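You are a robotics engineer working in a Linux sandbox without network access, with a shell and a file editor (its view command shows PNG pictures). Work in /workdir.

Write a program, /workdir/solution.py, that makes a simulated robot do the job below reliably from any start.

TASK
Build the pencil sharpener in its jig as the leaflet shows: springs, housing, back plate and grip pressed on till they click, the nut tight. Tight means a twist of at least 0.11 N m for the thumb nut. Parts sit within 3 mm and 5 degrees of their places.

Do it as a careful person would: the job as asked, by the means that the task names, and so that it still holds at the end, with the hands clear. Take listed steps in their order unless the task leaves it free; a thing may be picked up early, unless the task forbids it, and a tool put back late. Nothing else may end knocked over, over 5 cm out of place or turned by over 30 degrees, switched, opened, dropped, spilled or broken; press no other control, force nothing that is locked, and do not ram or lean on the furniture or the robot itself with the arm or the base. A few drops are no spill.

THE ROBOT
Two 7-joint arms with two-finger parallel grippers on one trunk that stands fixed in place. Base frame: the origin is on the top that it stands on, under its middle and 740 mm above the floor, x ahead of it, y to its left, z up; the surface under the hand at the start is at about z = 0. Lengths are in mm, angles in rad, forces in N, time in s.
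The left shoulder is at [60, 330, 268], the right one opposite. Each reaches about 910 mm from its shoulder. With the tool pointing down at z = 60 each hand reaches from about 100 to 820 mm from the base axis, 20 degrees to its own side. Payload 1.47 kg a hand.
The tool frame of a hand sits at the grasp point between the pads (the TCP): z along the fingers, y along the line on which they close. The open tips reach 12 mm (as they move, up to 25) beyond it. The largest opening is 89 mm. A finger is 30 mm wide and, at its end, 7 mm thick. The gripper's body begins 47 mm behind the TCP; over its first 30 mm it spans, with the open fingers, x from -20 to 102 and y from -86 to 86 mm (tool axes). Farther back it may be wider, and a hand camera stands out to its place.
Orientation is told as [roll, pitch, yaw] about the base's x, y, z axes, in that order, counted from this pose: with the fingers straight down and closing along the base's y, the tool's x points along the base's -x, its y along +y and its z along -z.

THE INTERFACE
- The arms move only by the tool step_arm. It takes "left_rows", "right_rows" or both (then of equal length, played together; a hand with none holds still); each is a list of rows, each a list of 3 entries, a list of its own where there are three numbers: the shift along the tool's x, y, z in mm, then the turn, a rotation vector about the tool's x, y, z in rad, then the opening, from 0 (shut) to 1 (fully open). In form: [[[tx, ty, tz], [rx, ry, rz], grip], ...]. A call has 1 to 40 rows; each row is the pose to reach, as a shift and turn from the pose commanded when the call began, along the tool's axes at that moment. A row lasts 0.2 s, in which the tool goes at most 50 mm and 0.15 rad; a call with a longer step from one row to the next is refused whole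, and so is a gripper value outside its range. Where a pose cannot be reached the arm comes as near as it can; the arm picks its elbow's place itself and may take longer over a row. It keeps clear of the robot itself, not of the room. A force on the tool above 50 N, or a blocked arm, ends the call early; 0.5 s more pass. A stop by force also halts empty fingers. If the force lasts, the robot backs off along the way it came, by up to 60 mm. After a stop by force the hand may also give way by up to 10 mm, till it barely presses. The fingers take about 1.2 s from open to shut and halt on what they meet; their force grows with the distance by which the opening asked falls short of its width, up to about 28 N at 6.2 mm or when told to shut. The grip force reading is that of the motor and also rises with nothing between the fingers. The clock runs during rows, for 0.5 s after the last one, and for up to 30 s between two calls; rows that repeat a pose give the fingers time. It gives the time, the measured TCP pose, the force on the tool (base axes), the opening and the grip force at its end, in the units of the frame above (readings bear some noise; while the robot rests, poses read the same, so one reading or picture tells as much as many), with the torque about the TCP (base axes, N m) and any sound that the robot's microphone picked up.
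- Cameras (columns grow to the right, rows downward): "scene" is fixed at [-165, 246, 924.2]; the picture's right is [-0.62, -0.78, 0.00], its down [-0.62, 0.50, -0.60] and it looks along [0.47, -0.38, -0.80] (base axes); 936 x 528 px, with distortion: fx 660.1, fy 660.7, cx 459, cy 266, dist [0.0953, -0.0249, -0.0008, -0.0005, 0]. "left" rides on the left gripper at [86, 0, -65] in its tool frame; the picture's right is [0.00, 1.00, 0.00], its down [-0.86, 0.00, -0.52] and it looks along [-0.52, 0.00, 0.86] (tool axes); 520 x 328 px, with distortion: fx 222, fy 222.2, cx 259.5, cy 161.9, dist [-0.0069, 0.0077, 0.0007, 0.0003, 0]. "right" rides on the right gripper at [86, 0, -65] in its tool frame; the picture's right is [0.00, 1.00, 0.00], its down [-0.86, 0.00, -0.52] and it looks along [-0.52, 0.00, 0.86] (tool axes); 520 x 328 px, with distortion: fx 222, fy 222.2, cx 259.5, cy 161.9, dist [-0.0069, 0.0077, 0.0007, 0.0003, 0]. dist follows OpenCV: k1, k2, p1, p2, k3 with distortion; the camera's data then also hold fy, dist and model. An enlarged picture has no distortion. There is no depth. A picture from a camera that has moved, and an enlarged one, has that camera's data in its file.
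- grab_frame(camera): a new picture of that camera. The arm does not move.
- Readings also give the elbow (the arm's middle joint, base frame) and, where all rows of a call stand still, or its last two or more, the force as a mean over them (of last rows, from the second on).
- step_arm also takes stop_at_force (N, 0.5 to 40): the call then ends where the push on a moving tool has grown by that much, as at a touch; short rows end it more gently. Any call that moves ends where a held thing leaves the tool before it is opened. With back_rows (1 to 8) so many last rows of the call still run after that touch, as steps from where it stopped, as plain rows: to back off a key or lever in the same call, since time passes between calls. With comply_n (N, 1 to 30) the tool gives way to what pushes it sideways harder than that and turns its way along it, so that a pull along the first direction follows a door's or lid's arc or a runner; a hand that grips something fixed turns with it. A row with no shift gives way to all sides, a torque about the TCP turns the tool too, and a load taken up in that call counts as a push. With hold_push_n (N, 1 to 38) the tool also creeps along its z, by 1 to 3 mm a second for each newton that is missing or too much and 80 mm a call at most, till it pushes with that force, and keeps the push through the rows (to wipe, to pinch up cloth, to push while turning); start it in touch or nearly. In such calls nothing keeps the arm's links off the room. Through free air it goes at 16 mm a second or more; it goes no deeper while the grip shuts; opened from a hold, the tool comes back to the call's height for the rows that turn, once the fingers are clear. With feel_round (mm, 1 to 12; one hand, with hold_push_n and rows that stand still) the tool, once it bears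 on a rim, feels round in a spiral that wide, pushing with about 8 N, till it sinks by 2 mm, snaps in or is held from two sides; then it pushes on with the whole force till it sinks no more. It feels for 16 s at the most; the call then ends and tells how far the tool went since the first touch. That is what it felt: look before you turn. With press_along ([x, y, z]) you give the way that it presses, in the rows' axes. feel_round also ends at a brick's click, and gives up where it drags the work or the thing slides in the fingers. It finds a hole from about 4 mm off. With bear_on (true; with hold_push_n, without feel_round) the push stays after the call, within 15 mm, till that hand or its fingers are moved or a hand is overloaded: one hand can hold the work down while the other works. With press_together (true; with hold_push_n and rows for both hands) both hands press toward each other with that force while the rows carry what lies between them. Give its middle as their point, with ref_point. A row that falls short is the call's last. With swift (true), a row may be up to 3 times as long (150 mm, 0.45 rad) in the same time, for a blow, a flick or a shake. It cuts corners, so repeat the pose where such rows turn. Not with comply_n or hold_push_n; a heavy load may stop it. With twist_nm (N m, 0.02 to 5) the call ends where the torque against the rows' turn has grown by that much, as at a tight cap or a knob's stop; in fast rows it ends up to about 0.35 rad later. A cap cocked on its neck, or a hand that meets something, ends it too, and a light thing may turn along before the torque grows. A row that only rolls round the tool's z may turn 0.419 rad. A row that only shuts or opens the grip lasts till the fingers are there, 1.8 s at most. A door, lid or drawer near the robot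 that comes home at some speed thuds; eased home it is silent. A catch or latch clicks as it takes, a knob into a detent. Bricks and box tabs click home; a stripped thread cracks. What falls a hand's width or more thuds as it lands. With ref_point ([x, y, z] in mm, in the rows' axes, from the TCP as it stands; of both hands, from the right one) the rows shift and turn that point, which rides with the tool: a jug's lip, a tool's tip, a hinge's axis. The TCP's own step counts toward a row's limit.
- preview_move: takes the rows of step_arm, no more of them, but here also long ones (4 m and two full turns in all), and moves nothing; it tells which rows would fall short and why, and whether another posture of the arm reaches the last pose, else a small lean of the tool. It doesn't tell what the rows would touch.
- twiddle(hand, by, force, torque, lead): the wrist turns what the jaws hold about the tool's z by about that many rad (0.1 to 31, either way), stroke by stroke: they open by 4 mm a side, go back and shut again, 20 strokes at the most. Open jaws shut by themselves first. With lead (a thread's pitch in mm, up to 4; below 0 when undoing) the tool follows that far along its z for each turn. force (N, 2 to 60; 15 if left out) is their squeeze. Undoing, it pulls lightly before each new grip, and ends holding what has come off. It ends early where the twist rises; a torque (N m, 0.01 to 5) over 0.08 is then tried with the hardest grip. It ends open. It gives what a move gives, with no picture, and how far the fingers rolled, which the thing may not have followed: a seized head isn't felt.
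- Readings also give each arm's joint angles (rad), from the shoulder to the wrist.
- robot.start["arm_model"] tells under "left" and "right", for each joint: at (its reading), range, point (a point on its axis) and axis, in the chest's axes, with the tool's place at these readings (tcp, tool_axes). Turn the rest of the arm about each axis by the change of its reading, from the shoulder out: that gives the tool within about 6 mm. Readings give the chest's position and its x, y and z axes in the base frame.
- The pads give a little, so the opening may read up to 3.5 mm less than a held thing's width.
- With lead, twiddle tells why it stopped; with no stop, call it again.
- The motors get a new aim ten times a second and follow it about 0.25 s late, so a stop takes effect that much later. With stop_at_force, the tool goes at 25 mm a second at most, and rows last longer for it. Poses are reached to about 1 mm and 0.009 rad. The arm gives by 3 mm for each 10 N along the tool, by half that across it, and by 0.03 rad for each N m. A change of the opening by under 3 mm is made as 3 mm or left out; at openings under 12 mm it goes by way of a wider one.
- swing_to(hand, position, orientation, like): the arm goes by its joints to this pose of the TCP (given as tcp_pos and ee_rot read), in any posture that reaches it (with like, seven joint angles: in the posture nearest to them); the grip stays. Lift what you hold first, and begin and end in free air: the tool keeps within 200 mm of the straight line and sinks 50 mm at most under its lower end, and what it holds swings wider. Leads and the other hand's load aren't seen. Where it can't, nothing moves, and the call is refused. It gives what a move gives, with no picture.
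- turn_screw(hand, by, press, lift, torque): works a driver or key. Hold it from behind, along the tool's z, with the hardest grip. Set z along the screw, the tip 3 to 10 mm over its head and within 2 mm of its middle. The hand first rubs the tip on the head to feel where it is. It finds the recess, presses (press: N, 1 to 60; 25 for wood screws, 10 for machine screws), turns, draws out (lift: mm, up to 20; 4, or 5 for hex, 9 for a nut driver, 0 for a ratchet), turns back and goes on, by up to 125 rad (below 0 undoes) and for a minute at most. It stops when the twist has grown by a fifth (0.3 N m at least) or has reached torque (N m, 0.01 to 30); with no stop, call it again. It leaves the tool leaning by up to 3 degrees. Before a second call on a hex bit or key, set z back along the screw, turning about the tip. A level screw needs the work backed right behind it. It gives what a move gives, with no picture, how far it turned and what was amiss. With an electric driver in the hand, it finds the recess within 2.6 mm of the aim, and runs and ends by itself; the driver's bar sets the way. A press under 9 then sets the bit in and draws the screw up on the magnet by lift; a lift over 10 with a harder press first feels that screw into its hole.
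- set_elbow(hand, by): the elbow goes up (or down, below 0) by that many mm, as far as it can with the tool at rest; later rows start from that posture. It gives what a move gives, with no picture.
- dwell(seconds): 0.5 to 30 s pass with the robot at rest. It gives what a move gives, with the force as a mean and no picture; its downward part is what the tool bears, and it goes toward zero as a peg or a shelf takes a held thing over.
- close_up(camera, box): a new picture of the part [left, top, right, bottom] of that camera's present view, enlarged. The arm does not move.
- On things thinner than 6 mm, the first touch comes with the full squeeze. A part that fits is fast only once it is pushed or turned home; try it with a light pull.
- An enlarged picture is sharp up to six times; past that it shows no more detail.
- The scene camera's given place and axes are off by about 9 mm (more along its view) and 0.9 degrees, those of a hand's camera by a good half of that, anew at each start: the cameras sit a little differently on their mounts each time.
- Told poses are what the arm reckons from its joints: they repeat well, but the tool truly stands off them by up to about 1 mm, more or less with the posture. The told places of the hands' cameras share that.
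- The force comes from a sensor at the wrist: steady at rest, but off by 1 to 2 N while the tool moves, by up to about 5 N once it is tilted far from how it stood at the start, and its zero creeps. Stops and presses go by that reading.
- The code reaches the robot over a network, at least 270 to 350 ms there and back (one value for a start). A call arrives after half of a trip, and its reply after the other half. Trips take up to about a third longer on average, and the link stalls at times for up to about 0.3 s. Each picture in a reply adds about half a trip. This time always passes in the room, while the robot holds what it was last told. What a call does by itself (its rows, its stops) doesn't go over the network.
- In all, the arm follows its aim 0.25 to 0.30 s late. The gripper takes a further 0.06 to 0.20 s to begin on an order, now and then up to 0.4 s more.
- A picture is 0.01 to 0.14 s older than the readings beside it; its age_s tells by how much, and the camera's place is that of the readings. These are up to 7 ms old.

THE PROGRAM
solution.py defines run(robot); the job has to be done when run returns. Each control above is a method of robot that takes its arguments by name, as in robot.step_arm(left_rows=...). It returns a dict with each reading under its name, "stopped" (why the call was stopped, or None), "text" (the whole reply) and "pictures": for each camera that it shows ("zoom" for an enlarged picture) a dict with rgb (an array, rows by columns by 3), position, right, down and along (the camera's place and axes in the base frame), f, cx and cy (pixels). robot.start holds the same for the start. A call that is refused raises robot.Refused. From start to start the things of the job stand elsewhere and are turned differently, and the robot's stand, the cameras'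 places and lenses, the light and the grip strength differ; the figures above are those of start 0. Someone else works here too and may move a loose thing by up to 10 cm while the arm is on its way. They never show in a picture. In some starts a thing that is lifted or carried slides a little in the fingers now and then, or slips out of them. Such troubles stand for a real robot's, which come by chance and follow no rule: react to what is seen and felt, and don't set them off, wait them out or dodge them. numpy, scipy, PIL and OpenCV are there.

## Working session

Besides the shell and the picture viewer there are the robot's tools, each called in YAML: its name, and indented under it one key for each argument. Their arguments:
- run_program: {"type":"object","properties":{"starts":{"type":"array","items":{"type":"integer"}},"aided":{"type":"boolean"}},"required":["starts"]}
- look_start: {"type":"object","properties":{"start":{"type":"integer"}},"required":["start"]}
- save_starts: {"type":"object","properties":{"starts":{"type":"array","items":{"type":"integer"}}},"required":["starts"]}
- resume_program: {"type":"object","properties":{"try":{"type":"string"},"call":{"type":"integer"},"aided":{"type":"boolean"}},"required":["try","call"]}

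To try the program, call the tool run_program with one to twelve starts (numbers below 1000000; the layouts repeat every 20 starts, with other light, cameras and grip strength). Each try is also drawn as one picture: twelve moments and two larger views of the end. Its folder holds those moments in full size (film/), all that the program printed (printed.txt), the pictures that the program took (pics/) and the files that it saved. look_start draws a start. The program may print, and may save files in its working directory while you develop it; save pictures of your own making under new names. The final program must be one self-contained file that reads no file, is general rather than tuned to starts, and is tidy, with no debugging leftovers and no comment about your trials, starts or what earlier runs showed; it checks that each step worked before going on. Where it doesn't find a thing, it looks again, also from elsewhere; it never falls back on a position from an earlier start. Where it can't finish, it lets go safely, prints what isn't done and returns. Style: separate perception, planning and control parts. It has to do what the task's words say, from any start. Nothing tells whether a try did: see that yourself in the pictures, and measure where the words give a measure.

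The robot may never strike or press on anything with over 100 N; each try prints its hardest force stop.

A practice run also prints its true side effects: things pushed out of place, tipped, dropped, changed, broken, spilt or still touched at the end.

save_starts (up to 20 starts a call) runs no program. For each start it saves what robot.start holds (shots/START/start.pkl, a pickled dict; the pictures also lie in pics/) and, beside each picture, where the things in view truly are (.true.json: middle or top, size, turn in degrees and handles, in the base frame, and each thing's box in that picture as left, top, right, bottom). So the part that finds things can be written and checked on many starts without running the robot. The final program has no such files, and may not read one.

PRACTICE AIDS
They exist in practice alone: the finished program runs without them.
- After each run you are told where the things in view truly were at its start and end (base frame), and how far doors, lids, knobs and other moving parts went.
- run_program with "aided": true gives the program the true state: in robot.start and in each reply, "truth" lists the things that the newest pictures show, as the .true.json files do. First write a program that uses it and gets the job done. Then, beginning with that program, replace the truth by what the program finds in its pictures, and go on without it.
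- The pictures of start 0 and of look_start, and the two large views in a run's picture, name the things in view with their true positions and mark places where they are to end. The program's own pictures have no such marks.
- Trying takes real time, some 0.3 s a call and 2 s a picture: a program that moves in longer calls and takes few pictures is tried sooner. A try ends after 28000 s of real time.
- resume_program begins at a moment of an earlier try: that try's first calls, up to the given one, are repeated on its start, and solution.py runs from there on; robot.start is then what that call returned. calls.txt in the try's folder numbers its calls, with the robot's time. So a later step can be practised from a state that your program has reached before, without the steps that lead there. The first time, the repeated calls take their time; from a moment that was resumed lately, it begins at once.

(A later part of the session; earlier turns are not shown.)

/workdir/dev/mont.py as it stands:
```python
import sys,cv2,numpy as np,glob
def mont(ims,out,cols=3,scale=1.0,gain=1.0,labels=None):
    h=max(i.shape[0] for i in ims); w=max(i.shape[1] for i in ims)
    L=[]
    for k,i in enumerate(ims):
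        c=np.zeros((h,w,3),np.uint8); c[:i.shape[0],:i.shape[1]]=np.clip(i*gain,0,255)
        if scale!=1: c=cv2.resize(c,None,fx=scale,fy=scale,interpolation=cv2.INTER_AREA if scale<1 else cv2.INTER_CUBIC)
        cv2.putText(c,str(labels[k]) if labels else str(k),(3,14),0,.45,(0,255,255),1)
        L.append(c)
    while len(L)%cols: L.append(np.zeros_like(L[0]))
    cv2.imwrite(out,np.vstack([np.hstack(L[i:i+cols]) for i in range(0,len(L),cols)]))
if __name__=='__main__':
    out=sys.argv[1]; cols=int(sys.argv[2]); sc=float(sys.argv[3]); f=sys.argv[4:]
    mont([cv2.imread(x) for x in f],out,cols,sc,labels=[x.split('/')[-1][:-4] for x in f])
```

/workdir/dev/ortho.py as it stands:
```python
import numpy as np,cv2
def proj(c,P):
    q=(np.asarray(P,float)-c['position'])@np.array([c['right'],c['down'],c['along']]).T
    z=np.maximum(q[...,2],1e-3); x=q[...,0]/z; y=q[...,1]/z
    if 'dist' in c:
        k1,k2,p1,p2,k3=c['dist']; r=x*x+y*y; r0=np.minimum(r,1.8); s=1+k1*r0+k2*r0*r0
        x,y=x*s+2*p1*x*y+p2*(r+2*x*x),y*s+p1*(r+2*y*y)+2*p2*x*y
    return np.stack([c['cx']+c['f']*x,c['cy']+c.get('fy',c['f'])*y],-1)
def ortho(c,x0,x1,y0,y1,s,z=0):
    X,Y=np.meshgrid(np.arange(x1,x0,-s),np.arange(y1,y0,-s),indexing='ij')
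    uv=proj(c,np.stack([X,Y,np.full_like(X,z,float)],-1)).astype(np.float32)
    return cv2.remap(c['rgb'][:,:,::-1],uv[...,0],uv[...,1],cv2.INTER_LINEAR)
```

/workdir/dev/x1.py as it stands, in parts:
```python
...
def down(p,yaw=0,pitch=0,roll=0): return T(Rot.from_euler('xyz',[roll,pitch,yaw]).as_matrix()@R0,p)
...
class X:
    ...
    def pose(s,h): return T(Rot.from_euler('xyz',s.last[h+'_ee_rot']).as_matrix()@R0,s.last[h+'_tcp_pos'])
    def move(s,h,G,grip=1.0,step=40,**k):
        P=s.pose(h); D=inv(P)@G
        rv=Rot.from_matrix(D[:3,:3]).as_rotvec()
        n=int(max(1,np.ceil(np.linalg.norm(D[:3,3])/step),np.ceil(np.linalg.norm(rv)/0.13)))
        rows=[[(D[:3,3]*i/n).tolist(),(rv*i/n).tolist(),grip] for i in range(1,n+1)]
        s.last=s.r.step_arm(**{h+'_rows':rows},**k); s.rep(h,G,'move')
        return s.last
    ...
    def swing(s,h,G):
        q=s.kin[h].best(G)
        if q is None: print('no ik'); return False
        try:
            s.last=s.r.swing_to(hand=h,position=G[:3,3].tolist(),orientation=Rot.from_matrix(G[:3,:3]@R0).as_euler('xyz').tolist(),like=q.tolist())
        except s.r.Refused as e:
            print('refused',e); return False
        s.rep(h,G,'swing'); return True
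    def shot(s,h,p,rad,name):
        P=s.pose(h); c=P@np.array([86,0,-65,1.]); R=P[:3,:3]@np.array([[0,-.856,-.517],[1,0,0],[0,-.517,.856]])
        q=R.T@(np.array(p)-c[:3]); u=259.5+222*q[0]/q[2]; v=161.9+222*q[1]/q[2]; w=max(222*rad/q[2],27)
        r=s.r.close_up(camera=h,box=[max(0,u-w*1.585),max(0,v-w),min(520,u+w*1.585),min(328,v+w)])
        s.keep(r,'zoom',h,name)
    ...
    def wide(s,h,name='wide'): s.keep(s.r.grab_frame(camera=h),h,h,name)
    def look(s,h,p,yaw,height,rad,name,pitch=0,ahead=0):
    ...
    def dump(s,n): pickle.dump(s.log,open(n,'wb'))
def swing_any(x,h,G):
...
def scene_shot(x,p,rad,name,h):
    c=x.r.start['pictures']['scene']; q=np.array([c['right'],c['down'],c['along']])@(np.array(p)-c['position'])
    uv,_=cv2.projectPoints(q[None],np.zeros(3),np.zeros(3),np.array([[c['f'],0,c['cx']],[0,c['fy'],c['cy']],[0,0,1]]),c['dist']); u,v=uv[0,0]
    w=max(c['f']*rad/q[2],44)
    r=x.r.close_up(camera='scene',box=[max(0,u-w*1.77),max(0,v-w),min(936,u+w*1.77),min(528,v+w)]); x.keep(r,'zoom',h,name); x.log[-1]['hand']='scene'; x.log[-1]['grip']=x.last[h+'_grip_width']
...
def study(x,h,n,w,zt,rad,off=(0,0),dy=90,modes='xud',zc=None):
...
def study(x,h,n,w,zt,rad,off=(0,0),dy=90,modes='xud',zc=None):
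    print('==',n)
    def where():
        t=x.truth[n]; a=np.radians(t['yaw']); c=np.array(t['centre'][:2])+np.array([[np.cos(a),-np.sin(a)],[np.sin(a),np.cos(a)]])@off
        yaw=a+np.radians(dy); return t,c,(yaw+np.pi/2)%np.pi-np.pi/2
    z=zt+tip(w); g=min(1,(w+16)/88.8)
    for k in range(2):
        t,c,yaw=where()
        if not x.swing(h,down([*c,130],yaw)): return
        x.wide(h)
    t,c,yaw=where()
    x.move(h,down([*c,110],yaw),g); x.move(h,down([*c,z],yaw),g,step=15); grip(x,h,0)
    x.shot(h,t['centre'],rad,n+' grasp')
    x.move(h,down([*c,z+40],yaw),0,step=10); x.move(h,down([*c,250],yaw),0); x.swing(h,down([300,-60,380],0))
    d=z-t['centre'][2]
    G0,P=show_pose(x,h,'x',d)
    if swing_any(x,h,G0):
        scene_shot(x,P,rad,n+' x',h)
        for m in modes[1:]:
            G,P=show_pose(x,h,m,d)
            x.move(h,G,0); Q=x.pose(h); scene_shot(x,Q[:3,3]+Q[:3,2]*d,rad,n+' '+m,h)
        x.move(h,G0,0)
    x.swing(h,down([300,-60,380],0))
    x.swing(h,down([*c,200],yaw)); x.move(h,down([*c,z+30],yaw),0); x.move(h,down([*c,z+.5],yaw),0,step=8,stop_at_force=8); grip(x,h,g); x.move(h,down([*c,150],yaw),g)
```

View /workdir/pics/m.png

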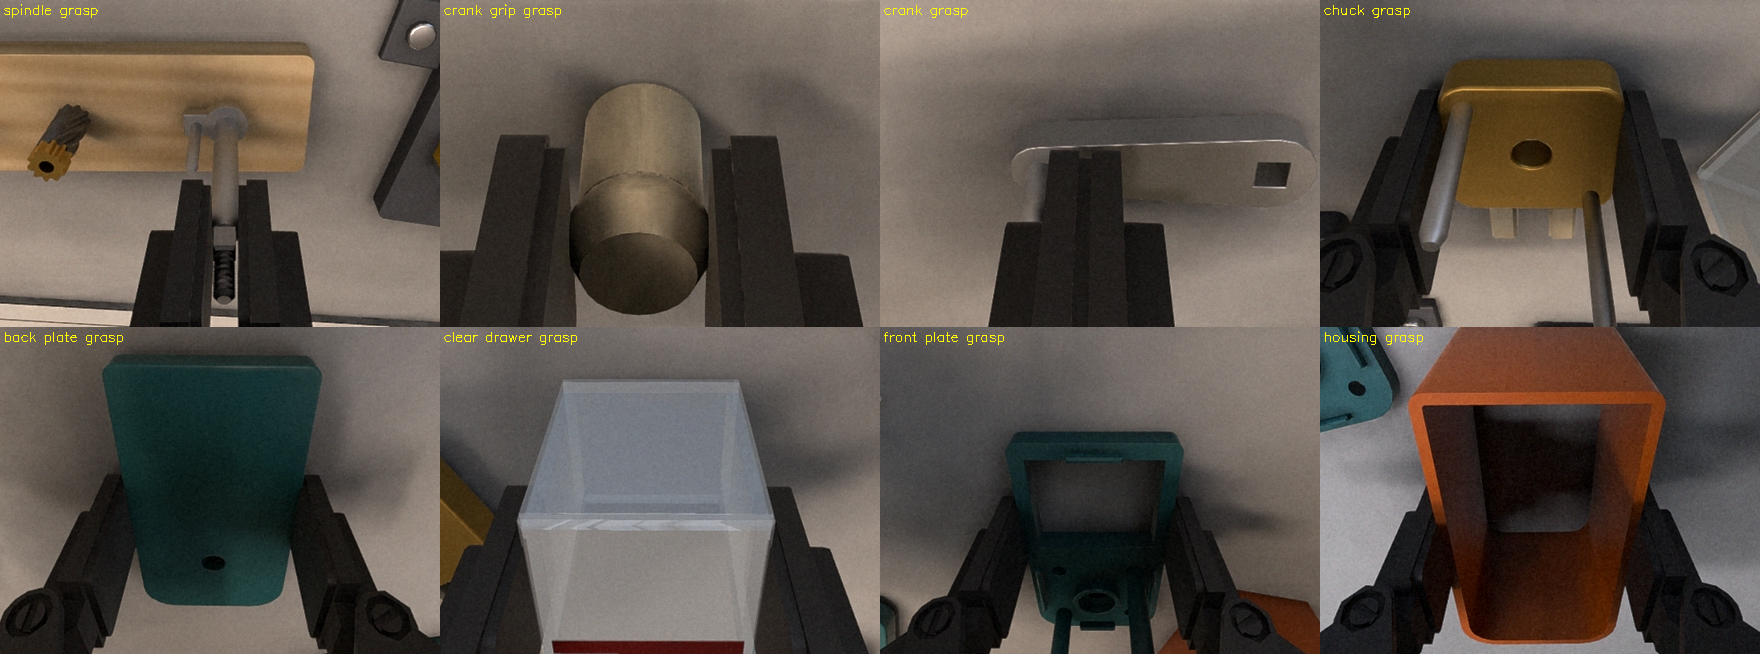

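```bash
cd /workdir; python3 - <<'EOF'
s=open('dev/x1.py').read()
s=s.replace("x.move(h,down([*c,250],yaw),0); x.swing(h,down([300,-60,380],0))","x.move(h,down([*c,250],yaw),0); H=down([300,-20,400],np.pi/2 if h=='right' else -np.pi/2); x.swing(h,H)")
s=s.replace("    if swing_any(x,h,G0):\n        scene_shot(x,P,rad,n+' x',h)","    if x.move(h,G0,0,step=25):\n        Q=x.pose(h); scene_shot(x,Q[:3,3]+Q[:3,2]*d,rad,n+' x',h)")
s=s.replace("    x.swing(h,down([300,-60,380],0))\n","    x.move(h,H,0,step=25)\n")
open('dev/x1.py','w').write(s)
EOF
cat dev/x1.py > solution.py; cat >> solution.py <<'EOF'
def run(robot):
    x=X(robot)
    x.move('left',down([400,350,420]))
    x.move('right',down([300,-520,420])); x.wide('right'); x.wide('scene')
    h='right'
    try:
        study(x,h,'spindle',8,62,50,off=(-3.5,0),dy=90)
        study(x,h,'crank grip',17,17,20)
        study(x,h,'crank',16,1,32,dy=0)
        study(x,h,'chuck',46,2,42,off=(0,-8.5))
        study(x,h,'back plate',58,4,60)
        study(x,h,'clear drawer',46,35,40)
        study(x,h,'front plate',58,1.5,60,off=(0,-15))
        x.swing('right',down([300,-560,420]))
        h='left'
        study(x,h,'housing',58,30,60)
    finally: x.dump('a.pkl')
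EOF
```

```text
(no output)
```

run_program:
  starts: [8]
  aided: true

```text
start 8: the program ran to its end; ended at 401 s after 197 calls; force stops 0; side effects: none; picture: runs/010_start8/film.png
truly, at the start (base frame, mm): chuck middle [169.0, -10.0, 23.0], turned -91.0 degrees; front plate middle [211.0, 184.0, 29.0], turned -73.0 degrees; bush middle [147.0, -149.0, 7.0], turned -54.0 degrees; spindle middle [312.0, -240.0, 44.0], turned -79.0 degrees; fluted roller middle [321.0, -291.0, 26.0], turned -79.0 degrees; ring gear middle [137.0, -243.0, 4.0], turned -51.0 degrees; clear drawer middle [173.0, 70.0, 27.0], turned -118.0 degrees; collar middle [253.0, -303.0, 4.0], turned -107.0 degrees; feed spring middle [330.0, -335.0, 27.0], turned -79.0 degrees; feed spring middle [338.0, -379.0, 27.0], turned -79.0 degrees; housing middle [278.0, 280.0, 26.0], turned -88.0 degrees; back plate middle [310.0, 41.0, 6.0], turned -3.0 degrees; crank grip middle [327.0, -499.0, 13.0], turned -56.0 degrees; leaflet middle [524.0, -123.0, 133.0], turned -84.0 degrees; pegged block middle [324.0, -305.0, 12.0], turned -79.0 degrees
truly, at the end (base frame, mm): chuck middle [168.0, -10.0, 23.0], turned -91.0 degrees; front plate middle [211.0, 184.0, 29.0], turned -73.0 degrees; bush middle [147.0, -149.0, 7.0], turned -54.0 degrees; spindle middle [310.0, -232.0, 44.0], turned -92.0 degrees; fluted roller middle [320.0, -283.0, 26.0], turned -79.0 degrees; ring gear middle [137.0, -243.0, 4.0], turned -51.0 degrees; clear drawer middle [173.0, 69.0, 27.0], turned -118.0 degrees; collar middle [253.0, -303.0, 4.0], turned -107.0 degrees; crank middle [240.0, -435.0, 12.0], turned -98.0 degrees; feed spring middle [328.0, -326.0, 27.0],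 turned -79.0 degrees; feed spring middle [337.0, -370.0, 27.0], turned -79.0 degrees; housing middle [280.0, 279.0, 26.0], turned -88.0 degrees; back plate middle [310.0, 40.0, 6.0], turned -3.0 degrees; crank grip middle [328.0, -499.0, 13.0], turned -56.0 degrees
.003 -0.002 -0.005] None [1.281, 0.436, 0.03, 2.004, -0.024, 0.703, -2.115]
right move t 339.9 err [-0.3 -0.7 -0.2] [ 0.005 -0.002 -0.003] None [1.276, 0.499, 0.033, 2.007, -0.033, 0.639, -2.11]
grip 0.8333333333333334 73.9 0.0
right move t 343.2 err [ 0.5 -1.4  0.2] [-0.005  0.002  0.005] None [1.236, 0.267, 0.077, 1.939, -0.019, 0.934, -2.112]
right swing t 349.2 err [ 0.  -0.3  0.3] [-0.002  0.004  0.002] None [-0.763, -0.435, 0.0, 1.908, -0.002, 1.672, 2.379]
== housing
left swing t 351.5 err [0.1 0.  0.2] [ 0.    -0.004  0.002] None [0.244, -0.827, -0.019, 2.995, -0.019, 0.97, -2.868]
left swing t 352.9 err [0. 0. 0.] [ 0.    -0.002  0.002] None [0.244, -0.826, -0.021, 2.993, -0.019, 0.97, -2.869]
left move t 355.0 err [-0.   0.1  0. ] [ 0.    -0.002  0.002] None [0.246, -0.771, -0.026, 3.032, -0.024, 0.878, -2.866]
left move t 356.6 err [0.1 0.1 0.5] [-0.002  0.007 -0.007] None [0.251, -0.504, -0.038, 3.096, -0.035, 0.555, -2.854]
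grip 0 57.9 26.7
left move t 361.1 err [ 0.3 -0.7 -0.5] [-0.002  0.002  0.002] None [0.26, -0.703, -0.042, 3.058, -0.038, 0.789, -2.854]
left move t 362.8 err [0.2 1.  0.5] [-0.002 -0.002  0.004] None [0.309, -0.937, -0.065, 2.693, -0.054, 1.382, -2.827]
left swing t 369.8 err [ 0.  -0.2  0.5] [0. 0. 0.] None [0.918, -0.155, 0.047, 1.716, 0.007, 1.581, 2.534]
left move t 372.5 err [ 58.6  40.5 -83.7] [ 0.158  0.894 -0.227] stopped in row 10 (left hand): the arm was blocked; the commanded pose is now the measured one [1.253, -0.688, -0.108, 2.417, 0.518, 0.532, 2.115]
left move t 377.2 err [0.2 0.8 0.7] [-0.    -0.002  0.003] None [1.365, 0.143, -0.337, 2.325, 2.424, 2.157, -0.567]
left move t 380.0 err [-0.3 -0.4 -0.1] [-0.001 -0.001  0.   ] None [1.234, 0.71, -0.113, 1.634, 2.508, 2.67, -0.061]
left move t 383.7 err [ 0.4 -0.1 -0.6] [0.004 0.001 0.003] None [1.307, -0.579, -0.066, 2.494, 2.442, 0.787, 0.127]
left move t 387.7 err [ 0.1  0.5 -0.4] [ 0.004 -0.    -0.004] None [0.665, -0.159, 0.269, 1.712, 0.045, 1.585, 2.505]
left swing t 394.7 err [0.2 0.  0.1] [-0.002  0.002 -0.002] None [0.253, -0.916, -0.023, 2.827, -0.021, 1.234, -2.861]
left move t 396.1 err [0.1 0.4 0.4] [-0.002  0.003 -0.002] None [0.305, -0.66, -0.108, 3.07, -0.101, 0.735, -2.81]
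left move t 398.1 err [-0.4 -0.7 -0.3] [-0.002 -0.005  0.007] None [0.307, -0.522, -0.119, 3.103, -0.117, 0.553, -2.81]
grip 0.8333333333333334 73.9 0.1
left move t 401.0 err [-0.5 -0.5 -0.2] [ 0.005 -0.005 -0.003] None [0.305, -0.873, -0.087, 2.953, -0.073, 1.052, -2.819]
```

```bash
cd /workdir; grep -E "==|grip|refused|stopped" runs/010*/printed.txt | cut -c1-150 | grep -v "grip 0\.[0-9]" | tr '\n' ';'; python3 - <<'EOF'
import pickle,sys,cv2
sys.path.insert(0,'dev')
from mont import mont
L=pickle.load(open('runs/010_start8/a.pkl','rb'))
Z=[p for p in L if p['hand']=='scene' and p['name']!='wide']
mont([p['rgb'][:,200:740,::-1] for p in Z],'pics/m.png',6,.6,gain=1.6,labels=[p['name'] for p in Z])
EOF
```

```text
== spindle;grip 0 8.0 27.9;== crank grip;grip 0 16.8 27.8;== crank;grip 0 17.3 28.4;== chuck;grip 0 46.1 26.8;right move t 177.4 err [-19.7  -1.8   8.3] [ 0.012  0.058 -0.05 ] stopped in row 8 (right hand): the arm was blocked (forearm on something outside); t;right move t 179.2 err [-13.7 -15.   22.6] [0.129 0.631 0.381] stopped in row 2 (right hand): the arm was blocked (forearm on something outside); the ;== back plate;grip 0 57.9 26.8;== clear drawer;grip 0 46.1 26.8;== front plate;grip 0 57.9 27.3;right move t 321.0 err [-23.2  -0.1   8. ] [ 0.009  0.028 -0.033] stopped in row 8 (right hand): the arm was blocked (forearm on something outside); t;== housing;grip 0 57.9 26.7;left move t 372.5 err [ 58.6  40.5 -83.7] [ 0.158  0.894 -0.227] stopped in row 10 (left hand): the arm was blocked; the commanded pose is now the mea;
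```

View /workdir/pics/m.png

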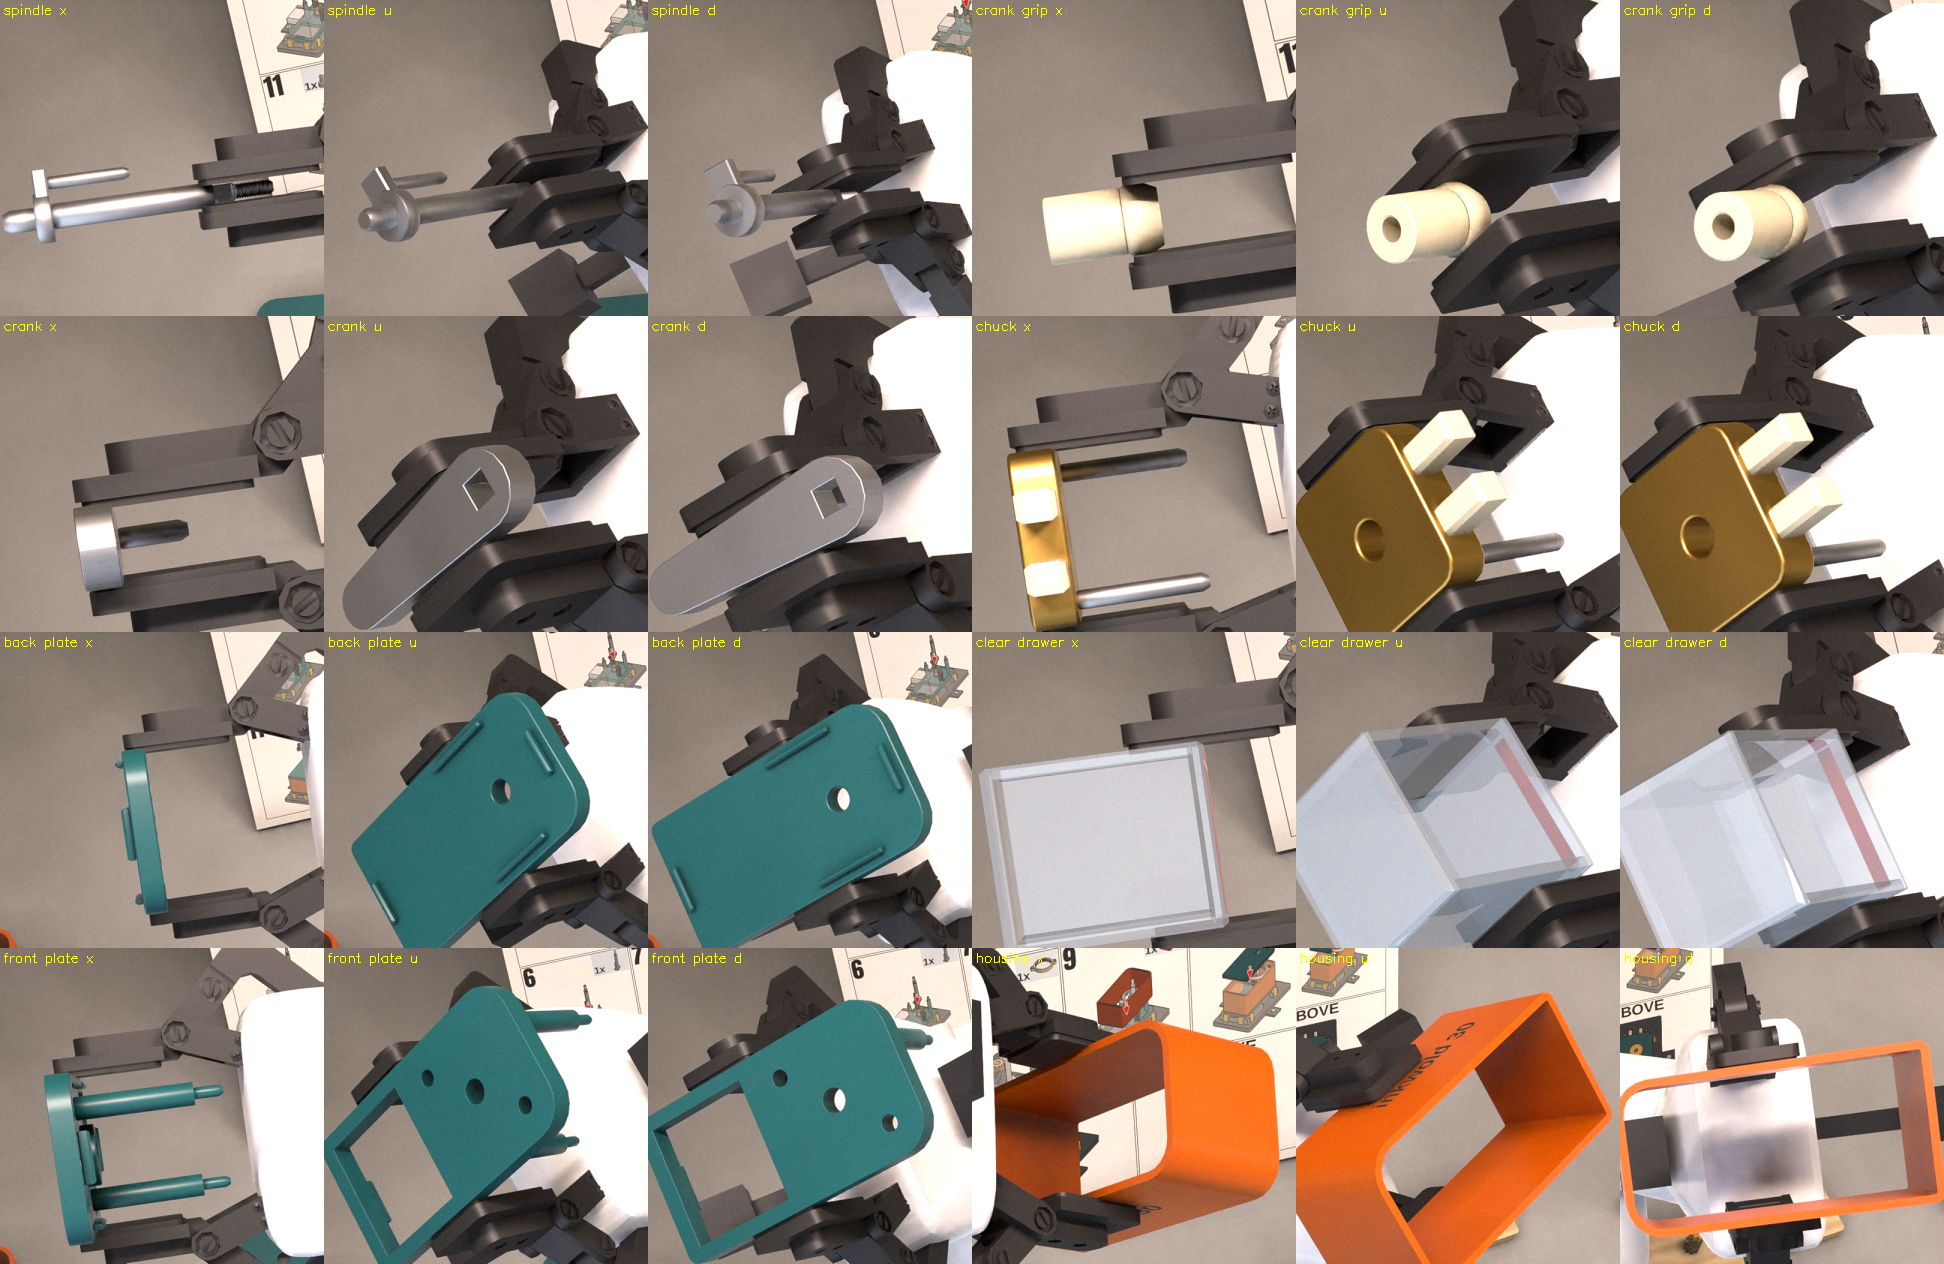

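```bash
cd /workdir
cat >> dev/ortho.py <<'EOF'
def plane(c,M,u0,u1,v0,v1,s,gain=1.0,grid=5):
    """picture on plane M (4x4; x->right, y->up), s px/mm"""
    U,V=np.meshgrid(np.arange(u0,u1,1/s),np.arange(v1,v0,-1/s))
    P=U[...,None]*M[:3,0]+V[...,None]*M[:3,1]+M[:3,3]
    uv=proj(c,P).astype(np.float32)
    o=np.clip(cv2.remap(c['rgb'][:,:,::-1],uv[...,0],uv[...,1],cv2.INTER_CUBIC)*float(gain),0,255).astype(np.uint8)
    for u in np.arange(np.ceil(u0/grid)*grid,u1,grid):
        for v in np.arange(np.ceil(v0/grid)*grid,v1,grid):
            x,y=int(round((u-u0)*s)),int(round((v1-v)*s)); o[max(0,y-1):y+2,x:x+1]=(0,255,0) if u and v else (0,0,255); o[y:y+1,max(0,x-1):x+2]=(0,255,0) if u and v else (0,0,255)
    for u in np.arange(np.ceil(u0/10)*10,u1,10): cv2.putText(o,'%d'%u,(int((u-u0)*s)-6,o.shape[0]-3),0,.35,(0,255,255),1)
    for v in np.arange(np.ceil(v0/10)*10,v1,10): cv2.putText(o,'%d'%v,(0,int((v1-v)*s)+4),0,.35,(0,255,255),1)
    return o
EOF
python3 - <<'EOF'
import pickle,sys,cv2,numpy as np
sys.path.insert(0,'dev')
from ortho import *
L=pickle.load(open('runs/010_start8/a.pkl','rb'))+pickle.load(open('runs/008_start8/a.pkl','rb'))
def get(n): return [p for p in L if p['name']==n][0]
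def prof(n,u0,u1,v0,v1,s=9,dx=0):
    p=get(n+' x'); G=p['tool']; M=np.eye(4); M[:3,0]=G[:3,1]; M[:3,1]=-G[:3,2]; M[:3,3]=G[:3,3]+G[:3,0]*dx
    return plane(p,M,u0,u1,v0,v1,s,1.6)
a=[prof('spindle',-18,32,-90,10),prof('feed spring1',-8,22,-55,-5,18)[:900],prof('fluted roller',-8,22,-55,-5,18)[:900]]
cv2.imwrite('pics/m.png',np.hstack([x[:900] for x in a]))
EOF
```

```text
(no output)
```

View /workdir/pics/m.png

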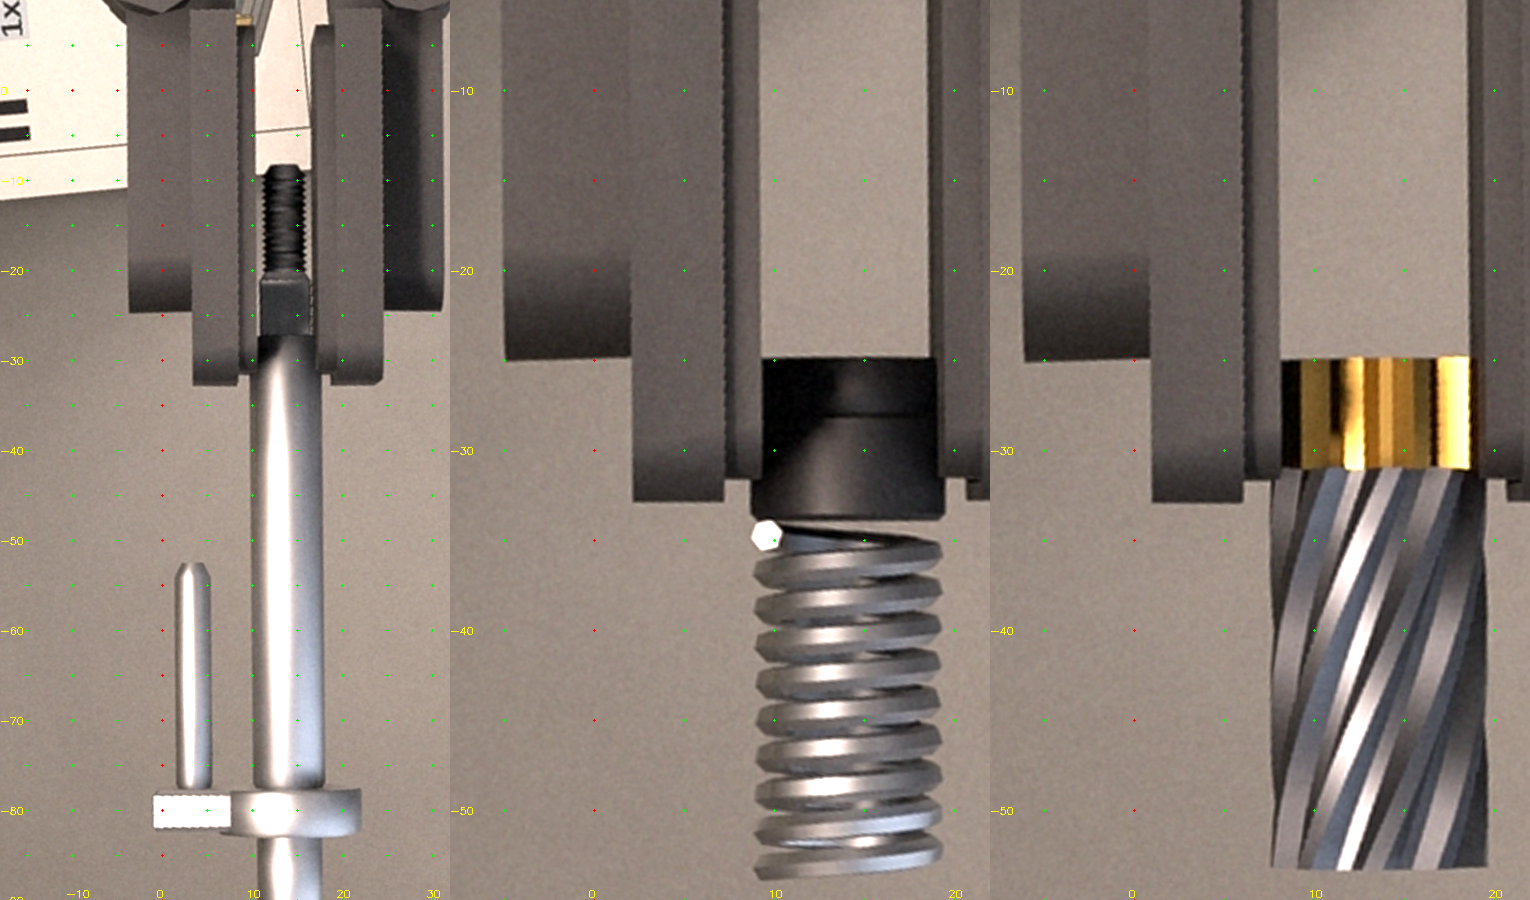

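```bash
cd /workdir; cat > dev/prof.py <<'EOF'
import pickle,sys,cv2,numpy as np
sys.path.insert(0,'dev')
from ortho import *
from mont import mont
L=pickle.load(open('runs/010_start8/a.pkl','rb'))+pickle.load(open('runs/008_start8/a.pkl','rb'))
def get(n): return [p for p in L if p['name']==n][0]
def prof(n,u0,u1,v0,v1,s=9,dx=0):
    p=get(n+' x'); G=p['tool']; M=np.eye(4); M[:3,0]=G[:3,1]*1.01; M[:3,1]=-G[:3,2]*1.01; M[:3,3]=G[:3,3]+G[:3,0]*dx+G[:3,1]*13.6+G[:3,2]*7.3
    return plane(p,M,u0,u1,v0,v1,s,1.6)
a=[prof('crank grip',-13,13,-45,-13,14),prof('crank',-13,13,-29,3,14),prof('spindle',-16,10,-88,-56,14),prof('back plate',-32,32,-30,2,14)]
b=[prof('chuck',-26,26,-28,24,14),prof('front plate',-32,32,-26,39,11.2)]
A=np.hstack([x[:448] for x in a]); B=np.hstack([x[:728] for x in b]); o=np.zeros((1176,A.shape[1],3),np.uint8); o[:448]=A; o[448:,:B.shape[1]]=B
cv2.imwrite('pics/m.png',o)
EOF
python3 dev/prof.py
```

```text
(no output)
```

View /workdir/pics/m.png

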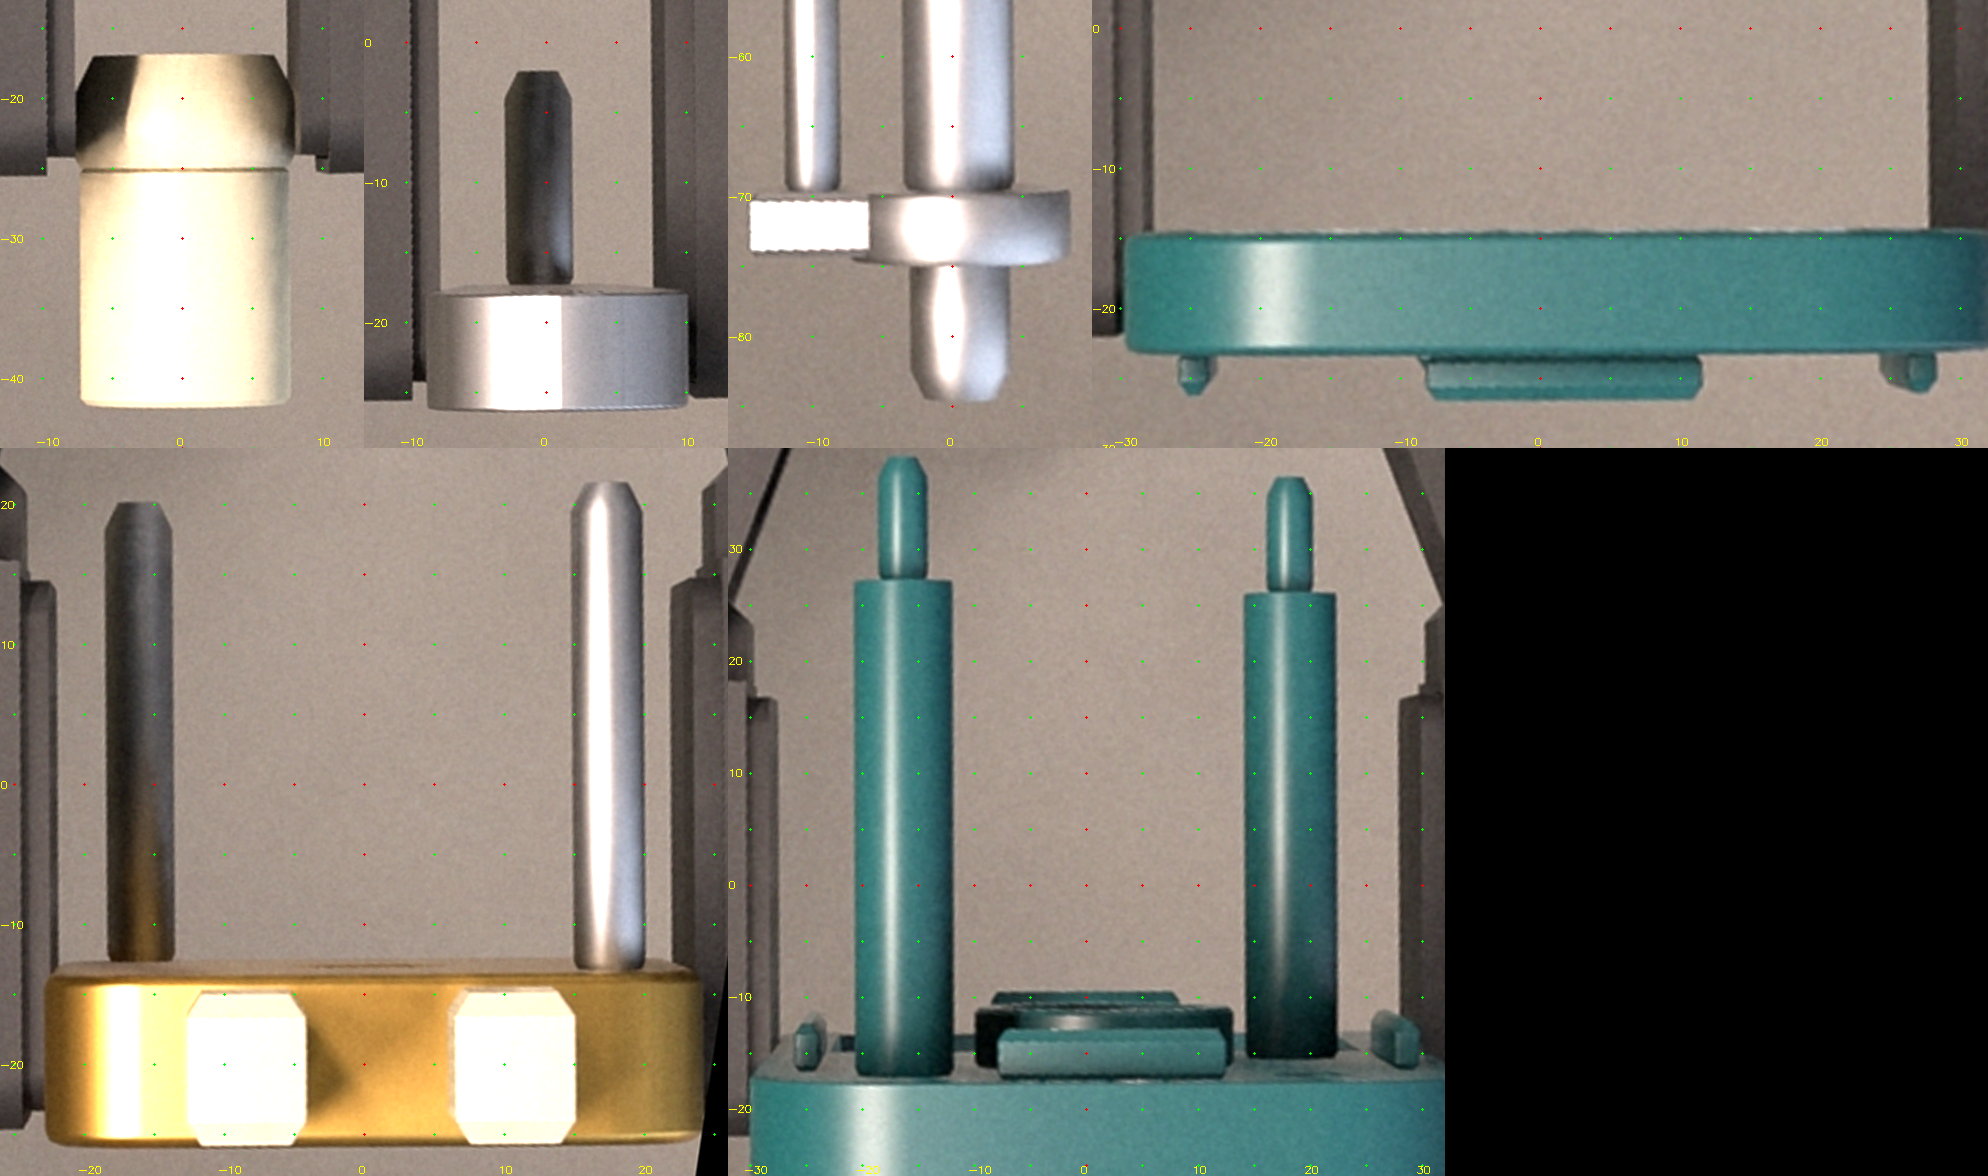

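```bash
cd /workdir; cat dev/x1.py > solution.py; cat >> solution.py <<'EOF'
def run(robot):
    x=X(robot)
    x.move('left',down([400,350,420]))
    x.move('right',down([300,-520,420])); x.wide('right'); x.wide('scene')
    h='right'
    try:
        J=np.array([262,-113,15.])
        for yaw,pitch,ht in [(0,0,110),(-1.2,0,110),(-2.4,0,110),(2.6,0,110),(1.6,0,110),(-1.57,.543,110),(0,-.3,120),(1.6,-.3,120)]:
            if x.look(h,J,yaw,ht,75,'jig',pitch):
                for d in (-38,38): x.shot(h,J+[d,0,0],45,'jig')
        def part(n,rad,ht,offs=(0,)):
            for yaw,pitch in [(-1.57 if h=='right' else 1.57,.543),(0.1,0),(-1.2 if h=='right' else -1.9,0),(2.9,0),(1.7,0)]:
                t=x.truth[n]; a=np.radians(t['yaw']); p=np.array(t['centre']); p[2]=min(p[2],12) if n not in('housing','clear drawer') else 35
                if x.look(h,p,yaw,ht,rad,n,pitch):
                    for o in offs[1:]: x.shot(h,p+o*np.array([-np.sin(a),np.cos(a),0]),rad*.6,n)
        part('chuck',40,90); part('back plate',62,70); part('clear drawer',45,100); part('front plate',62,95,(0,26,-26))
        x.swing(h,down([300,-100,250])); x.swing(h,down([300,-450,250])); part('crank',32,60); part('crank grip',18,60)
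        x.swing('right',down([300,-560,420]))
        h='left'
        part('housing',65,100)
        x.swing(h,down([300,-100,250])); 
        for n,rad in [('ring gear',27),('collar',14),('bush',14)]:
            for yaw in [0,1.2,2.4,-2.2]: x.look(h,x.truth[n]['centre'],yaw,105 if n=='collar' else 60,rad,n)
            P=x.pose(h); P[2,3]=130; x.move(h,P)
    finally: x.dump('a.pkl')
EOF
```

```text
(no output)
```

run_program:
  starts: [8]
  aided: true

```text
start 8: the program ran to its end; ended at 293 s after 184 calls; force stops 0; side effects: none; picture: runs/011_start8/film.png
truly, at the start (base frame, mm): chuck middle [169.0, -10.0, 23.0], turned -91.0 degrees; front plate middle [211.0, 184.0, 29.0], turned -73.0 degrees; bush middle [147.0, -149.0, 7.0], turned -54.0 degrees; spindle middle [312.0, -240.0, 44.0], turned -79.0 degrees; fluted roller middle [321.0, -291.0, 26.0], turned -79.0 degrees; ring gear middle [137.0, -243.0, 4.0], turned -51.0 degrees; clear drawer middle [173.0, 70.0, 27.0], turned -118.0 degrees; collar middle [253.0, -303.0, 4.0], turned -107.0 degrees; feed spring middle [330.0, -335.0, 27.0], turned -79.0 degrees; feed spring middle [338.0, -379.0, 27.0], turned -79.0 degrees; housing middle [278.0, 280.0, 26.0], turned -88.0 degrees; back plate middle [310.0, 41.0, 6.0], turned -3.0 degrees; crank grip middle [327.0, -499.0, 13.0], turned -56.0 degrees; leaflet middle [524.0, -123.0, 133.0], turned -84.0 degrees; pegged block middle [324.0, -305.0, 12.0], turned -79.0 degrees
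truly, at the end (base frame, mm): chuck middle [169.0, -10.0, 23.0], turned -91.0 degrees; front plate middle [211.0, 184.0, 29.0], turned -73.0 degrees; bush middle [147.0, -149.0, 7.0], turned -54.0 degrees; spindle middle [312.0, -240.0, 44.0], turned -79.0 degrees; fluted roller middle [321.0, -291.0, 26.0], turned -79.0 degrees; ring gear middle [137.0, -243.0, 4.0], turned -51.0 degrees; clear drawer middle [226.0, 123.0, 27.0], turned -54.0 degrees; collar middle [253.0, -303.0, 4.0], turned -107.0 degrees; crank middle [240.0, -436.0, 12.0], turned -98.0 degrees; feed spring middle [330.0, -335.0, 27.0], turned -79.0 degrees; feed spring middle [338.0, -379.0, 27.0], turned -79.0 degrees; housing middle [278.0, 280.0, 26.0], turned -88.0 degrees; back plate middle [310.0, 41.0, 6.0], turned -3.0 degrees; crank grip middle [327.0, -499.0, 13.0], turned -56.0 degrees; pegged block middle [324.0, -305.0, 12.0], turned -79.0 degrees; leaflet middle [524.0, -123.0, 133.0], turned -84.0 degrees
-0.002 -0.     0.001] None [-0.627, -0.225, 0.047, 2.848, 0.019, 0.518, -0.353]
right swing t 219.8 err [ 0.  -0.4 -0. ] [-0.003  0.002 -0.003] None [-0.56, -0.204, 0.047, 2.824, 0.01, 0.522, 0.915]
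right swing t 224.2 err [ 0.2  0.2 -0.7] [-0.001 -0.003 -0.   ] None [-0.784, -0.44, 0.01, 1.909, 0.009, 1.67, 2.37]
left swing t 226.5 err [-0.   0.   0.6] [-0.001 -0.002  0.001] None [-0.374, -0.532, -0.033, 2.96, 0.569, 1.023, -2.351]
left swing t 229.9 err [-0.1  0.  -0.1] [-0.004 -0.     0.006] None [0.232, -0.691, -0.017, 3.023, -0.021, 0.81, -2.815]
left swing t 237.5 err [0.3 0.2 0.1] [-0.002  0.    -0.001] None [0.234, -0.738, 0.033, 3.049, 0.03, 0.831, 1.48]
left swing t 242.1 err [ 0.3 -0.1  0.4] [-0.005 -0.002 -0.001] None [0.229, -0.778, -0.01, 3.067, -0.005, 0.853, -0.016]
left swing t 246.2 err [0.3 0.2 0.1] [ 0.    -0.002  0.005] None [0.215, -0.75, -0.024, 3.053, -0.024, 0.84, -1.232]
left swing t 250.5 err [ 0.6 -0.9  0.3] [ 0.     0.002 -0.002] None [0.948, 0.065, 0.119, 1.902, -0.007, 1.176, -2.072]
refused it found no way there; nothing moved
refused it found no way there; nothing moved
refused it found no way there; nothing moved
refused it found no way there; nothing moved
left move t 253.2 err [-0.6  1.4 -0.4] [-0.001  0.001  0.   ] None [1.063, 0.195, -0.002, 2.096, 0.002, 0.853, -2.082]
left swing t 255.2 err [ 0.8 -0.6  0.5] [0. 0. 0.] None [1.264, 0.775, 0.049, 1.276, -0.037, 1.091, -1.826]
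left swing t 259.3 err [-0.1  0.2 -0.1] [-0.003 -0.     0.004] None [1.3, 0.843, -0.023, 1.155, 0.021, 1.145, -0.667]
left swing t 263.4 err [-0.2 -0.1  0.2] [-0.002 -0.     0.002] None [1.258, 0.845, 0.009, 1.155, -0.005, 1.14, 0.522]
left swing t 268.1 err [ 0.4 -0.1 -0.2] [-0.002 -0.     0.001] None [1.267, 0.752, -0.014, 1.312, 0.009, 1.075, 2.194]
left move t 270.9 err [-0.3 -0.4  1.7] [-0.     0.002  0.   ] None [1.267, 0.728, -0.014, 1.286, 0.007, 1.127, 2.194]
left swing t 276.3 err [-0.1  0.  -0.1] [-0.002 -0.004 -0.002] None [1.311, 0.321, 0.052, 2.157, -0.031, 0.665, -1.756]
left swing t 280.5 err [0.  0.1 0.2] [-0.002 -0.003  0.001] None [1.337, 0.283, 0.038, 2.218, -0.017, 0.646, -0.555]
left swing t 284.6 err [-0.1 -0.4 -0.2] [-0.    -0.002 -0.002] None [1.435, 0.283, -0.026, 2.218, 0.014, 0.642, 0.658]
left swing t 289.4 err [ 0.2  0.2 -0.2] [ 0.     0.    -0.003] None [1.415, 0.34, -0.003, 2.129, 0.002, 0.672, 2.356]
left move t 292.5 err [-0.3 -0.2 -0.2] [-0.001 -0.     0.   ] None [1.41, 0.208, 0.003, 2.08, -0.002, 0.852, 2.356]
```

```bash
cd /workdir; grep -E "no ik|refused|stopped" runs/011*/printed.txt | cut -c1-150 | tr '\n' ';'; python3 - <<'EOF'
import pickle,sys,cv2
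sys.path.insert(0,'dev')
from mont import mont
L=pickle.load(open('runs/011_start8/a.pkl','rb'))
Z=[(i,p) for i,p in enumerate(L) if p['name']!='wide']
mont([p['rgb'][:,:,::-1] for i,p in Z],'pics/m.png',10,.36,gain=1.3,labels=[str(i)+p['name'] for i,p in Z])
EOF
```

```text
refused it found no way there; nothing moved;refused it found no way there; nothing moved;refused it found no way there; nothing moved;refused it found no way there; nothing moved;refused it found no way there; nothing moved;refused it found no way there; nothing moved;refused it found no way there; nothing moved;refused it found no way there; nothing moved;
```

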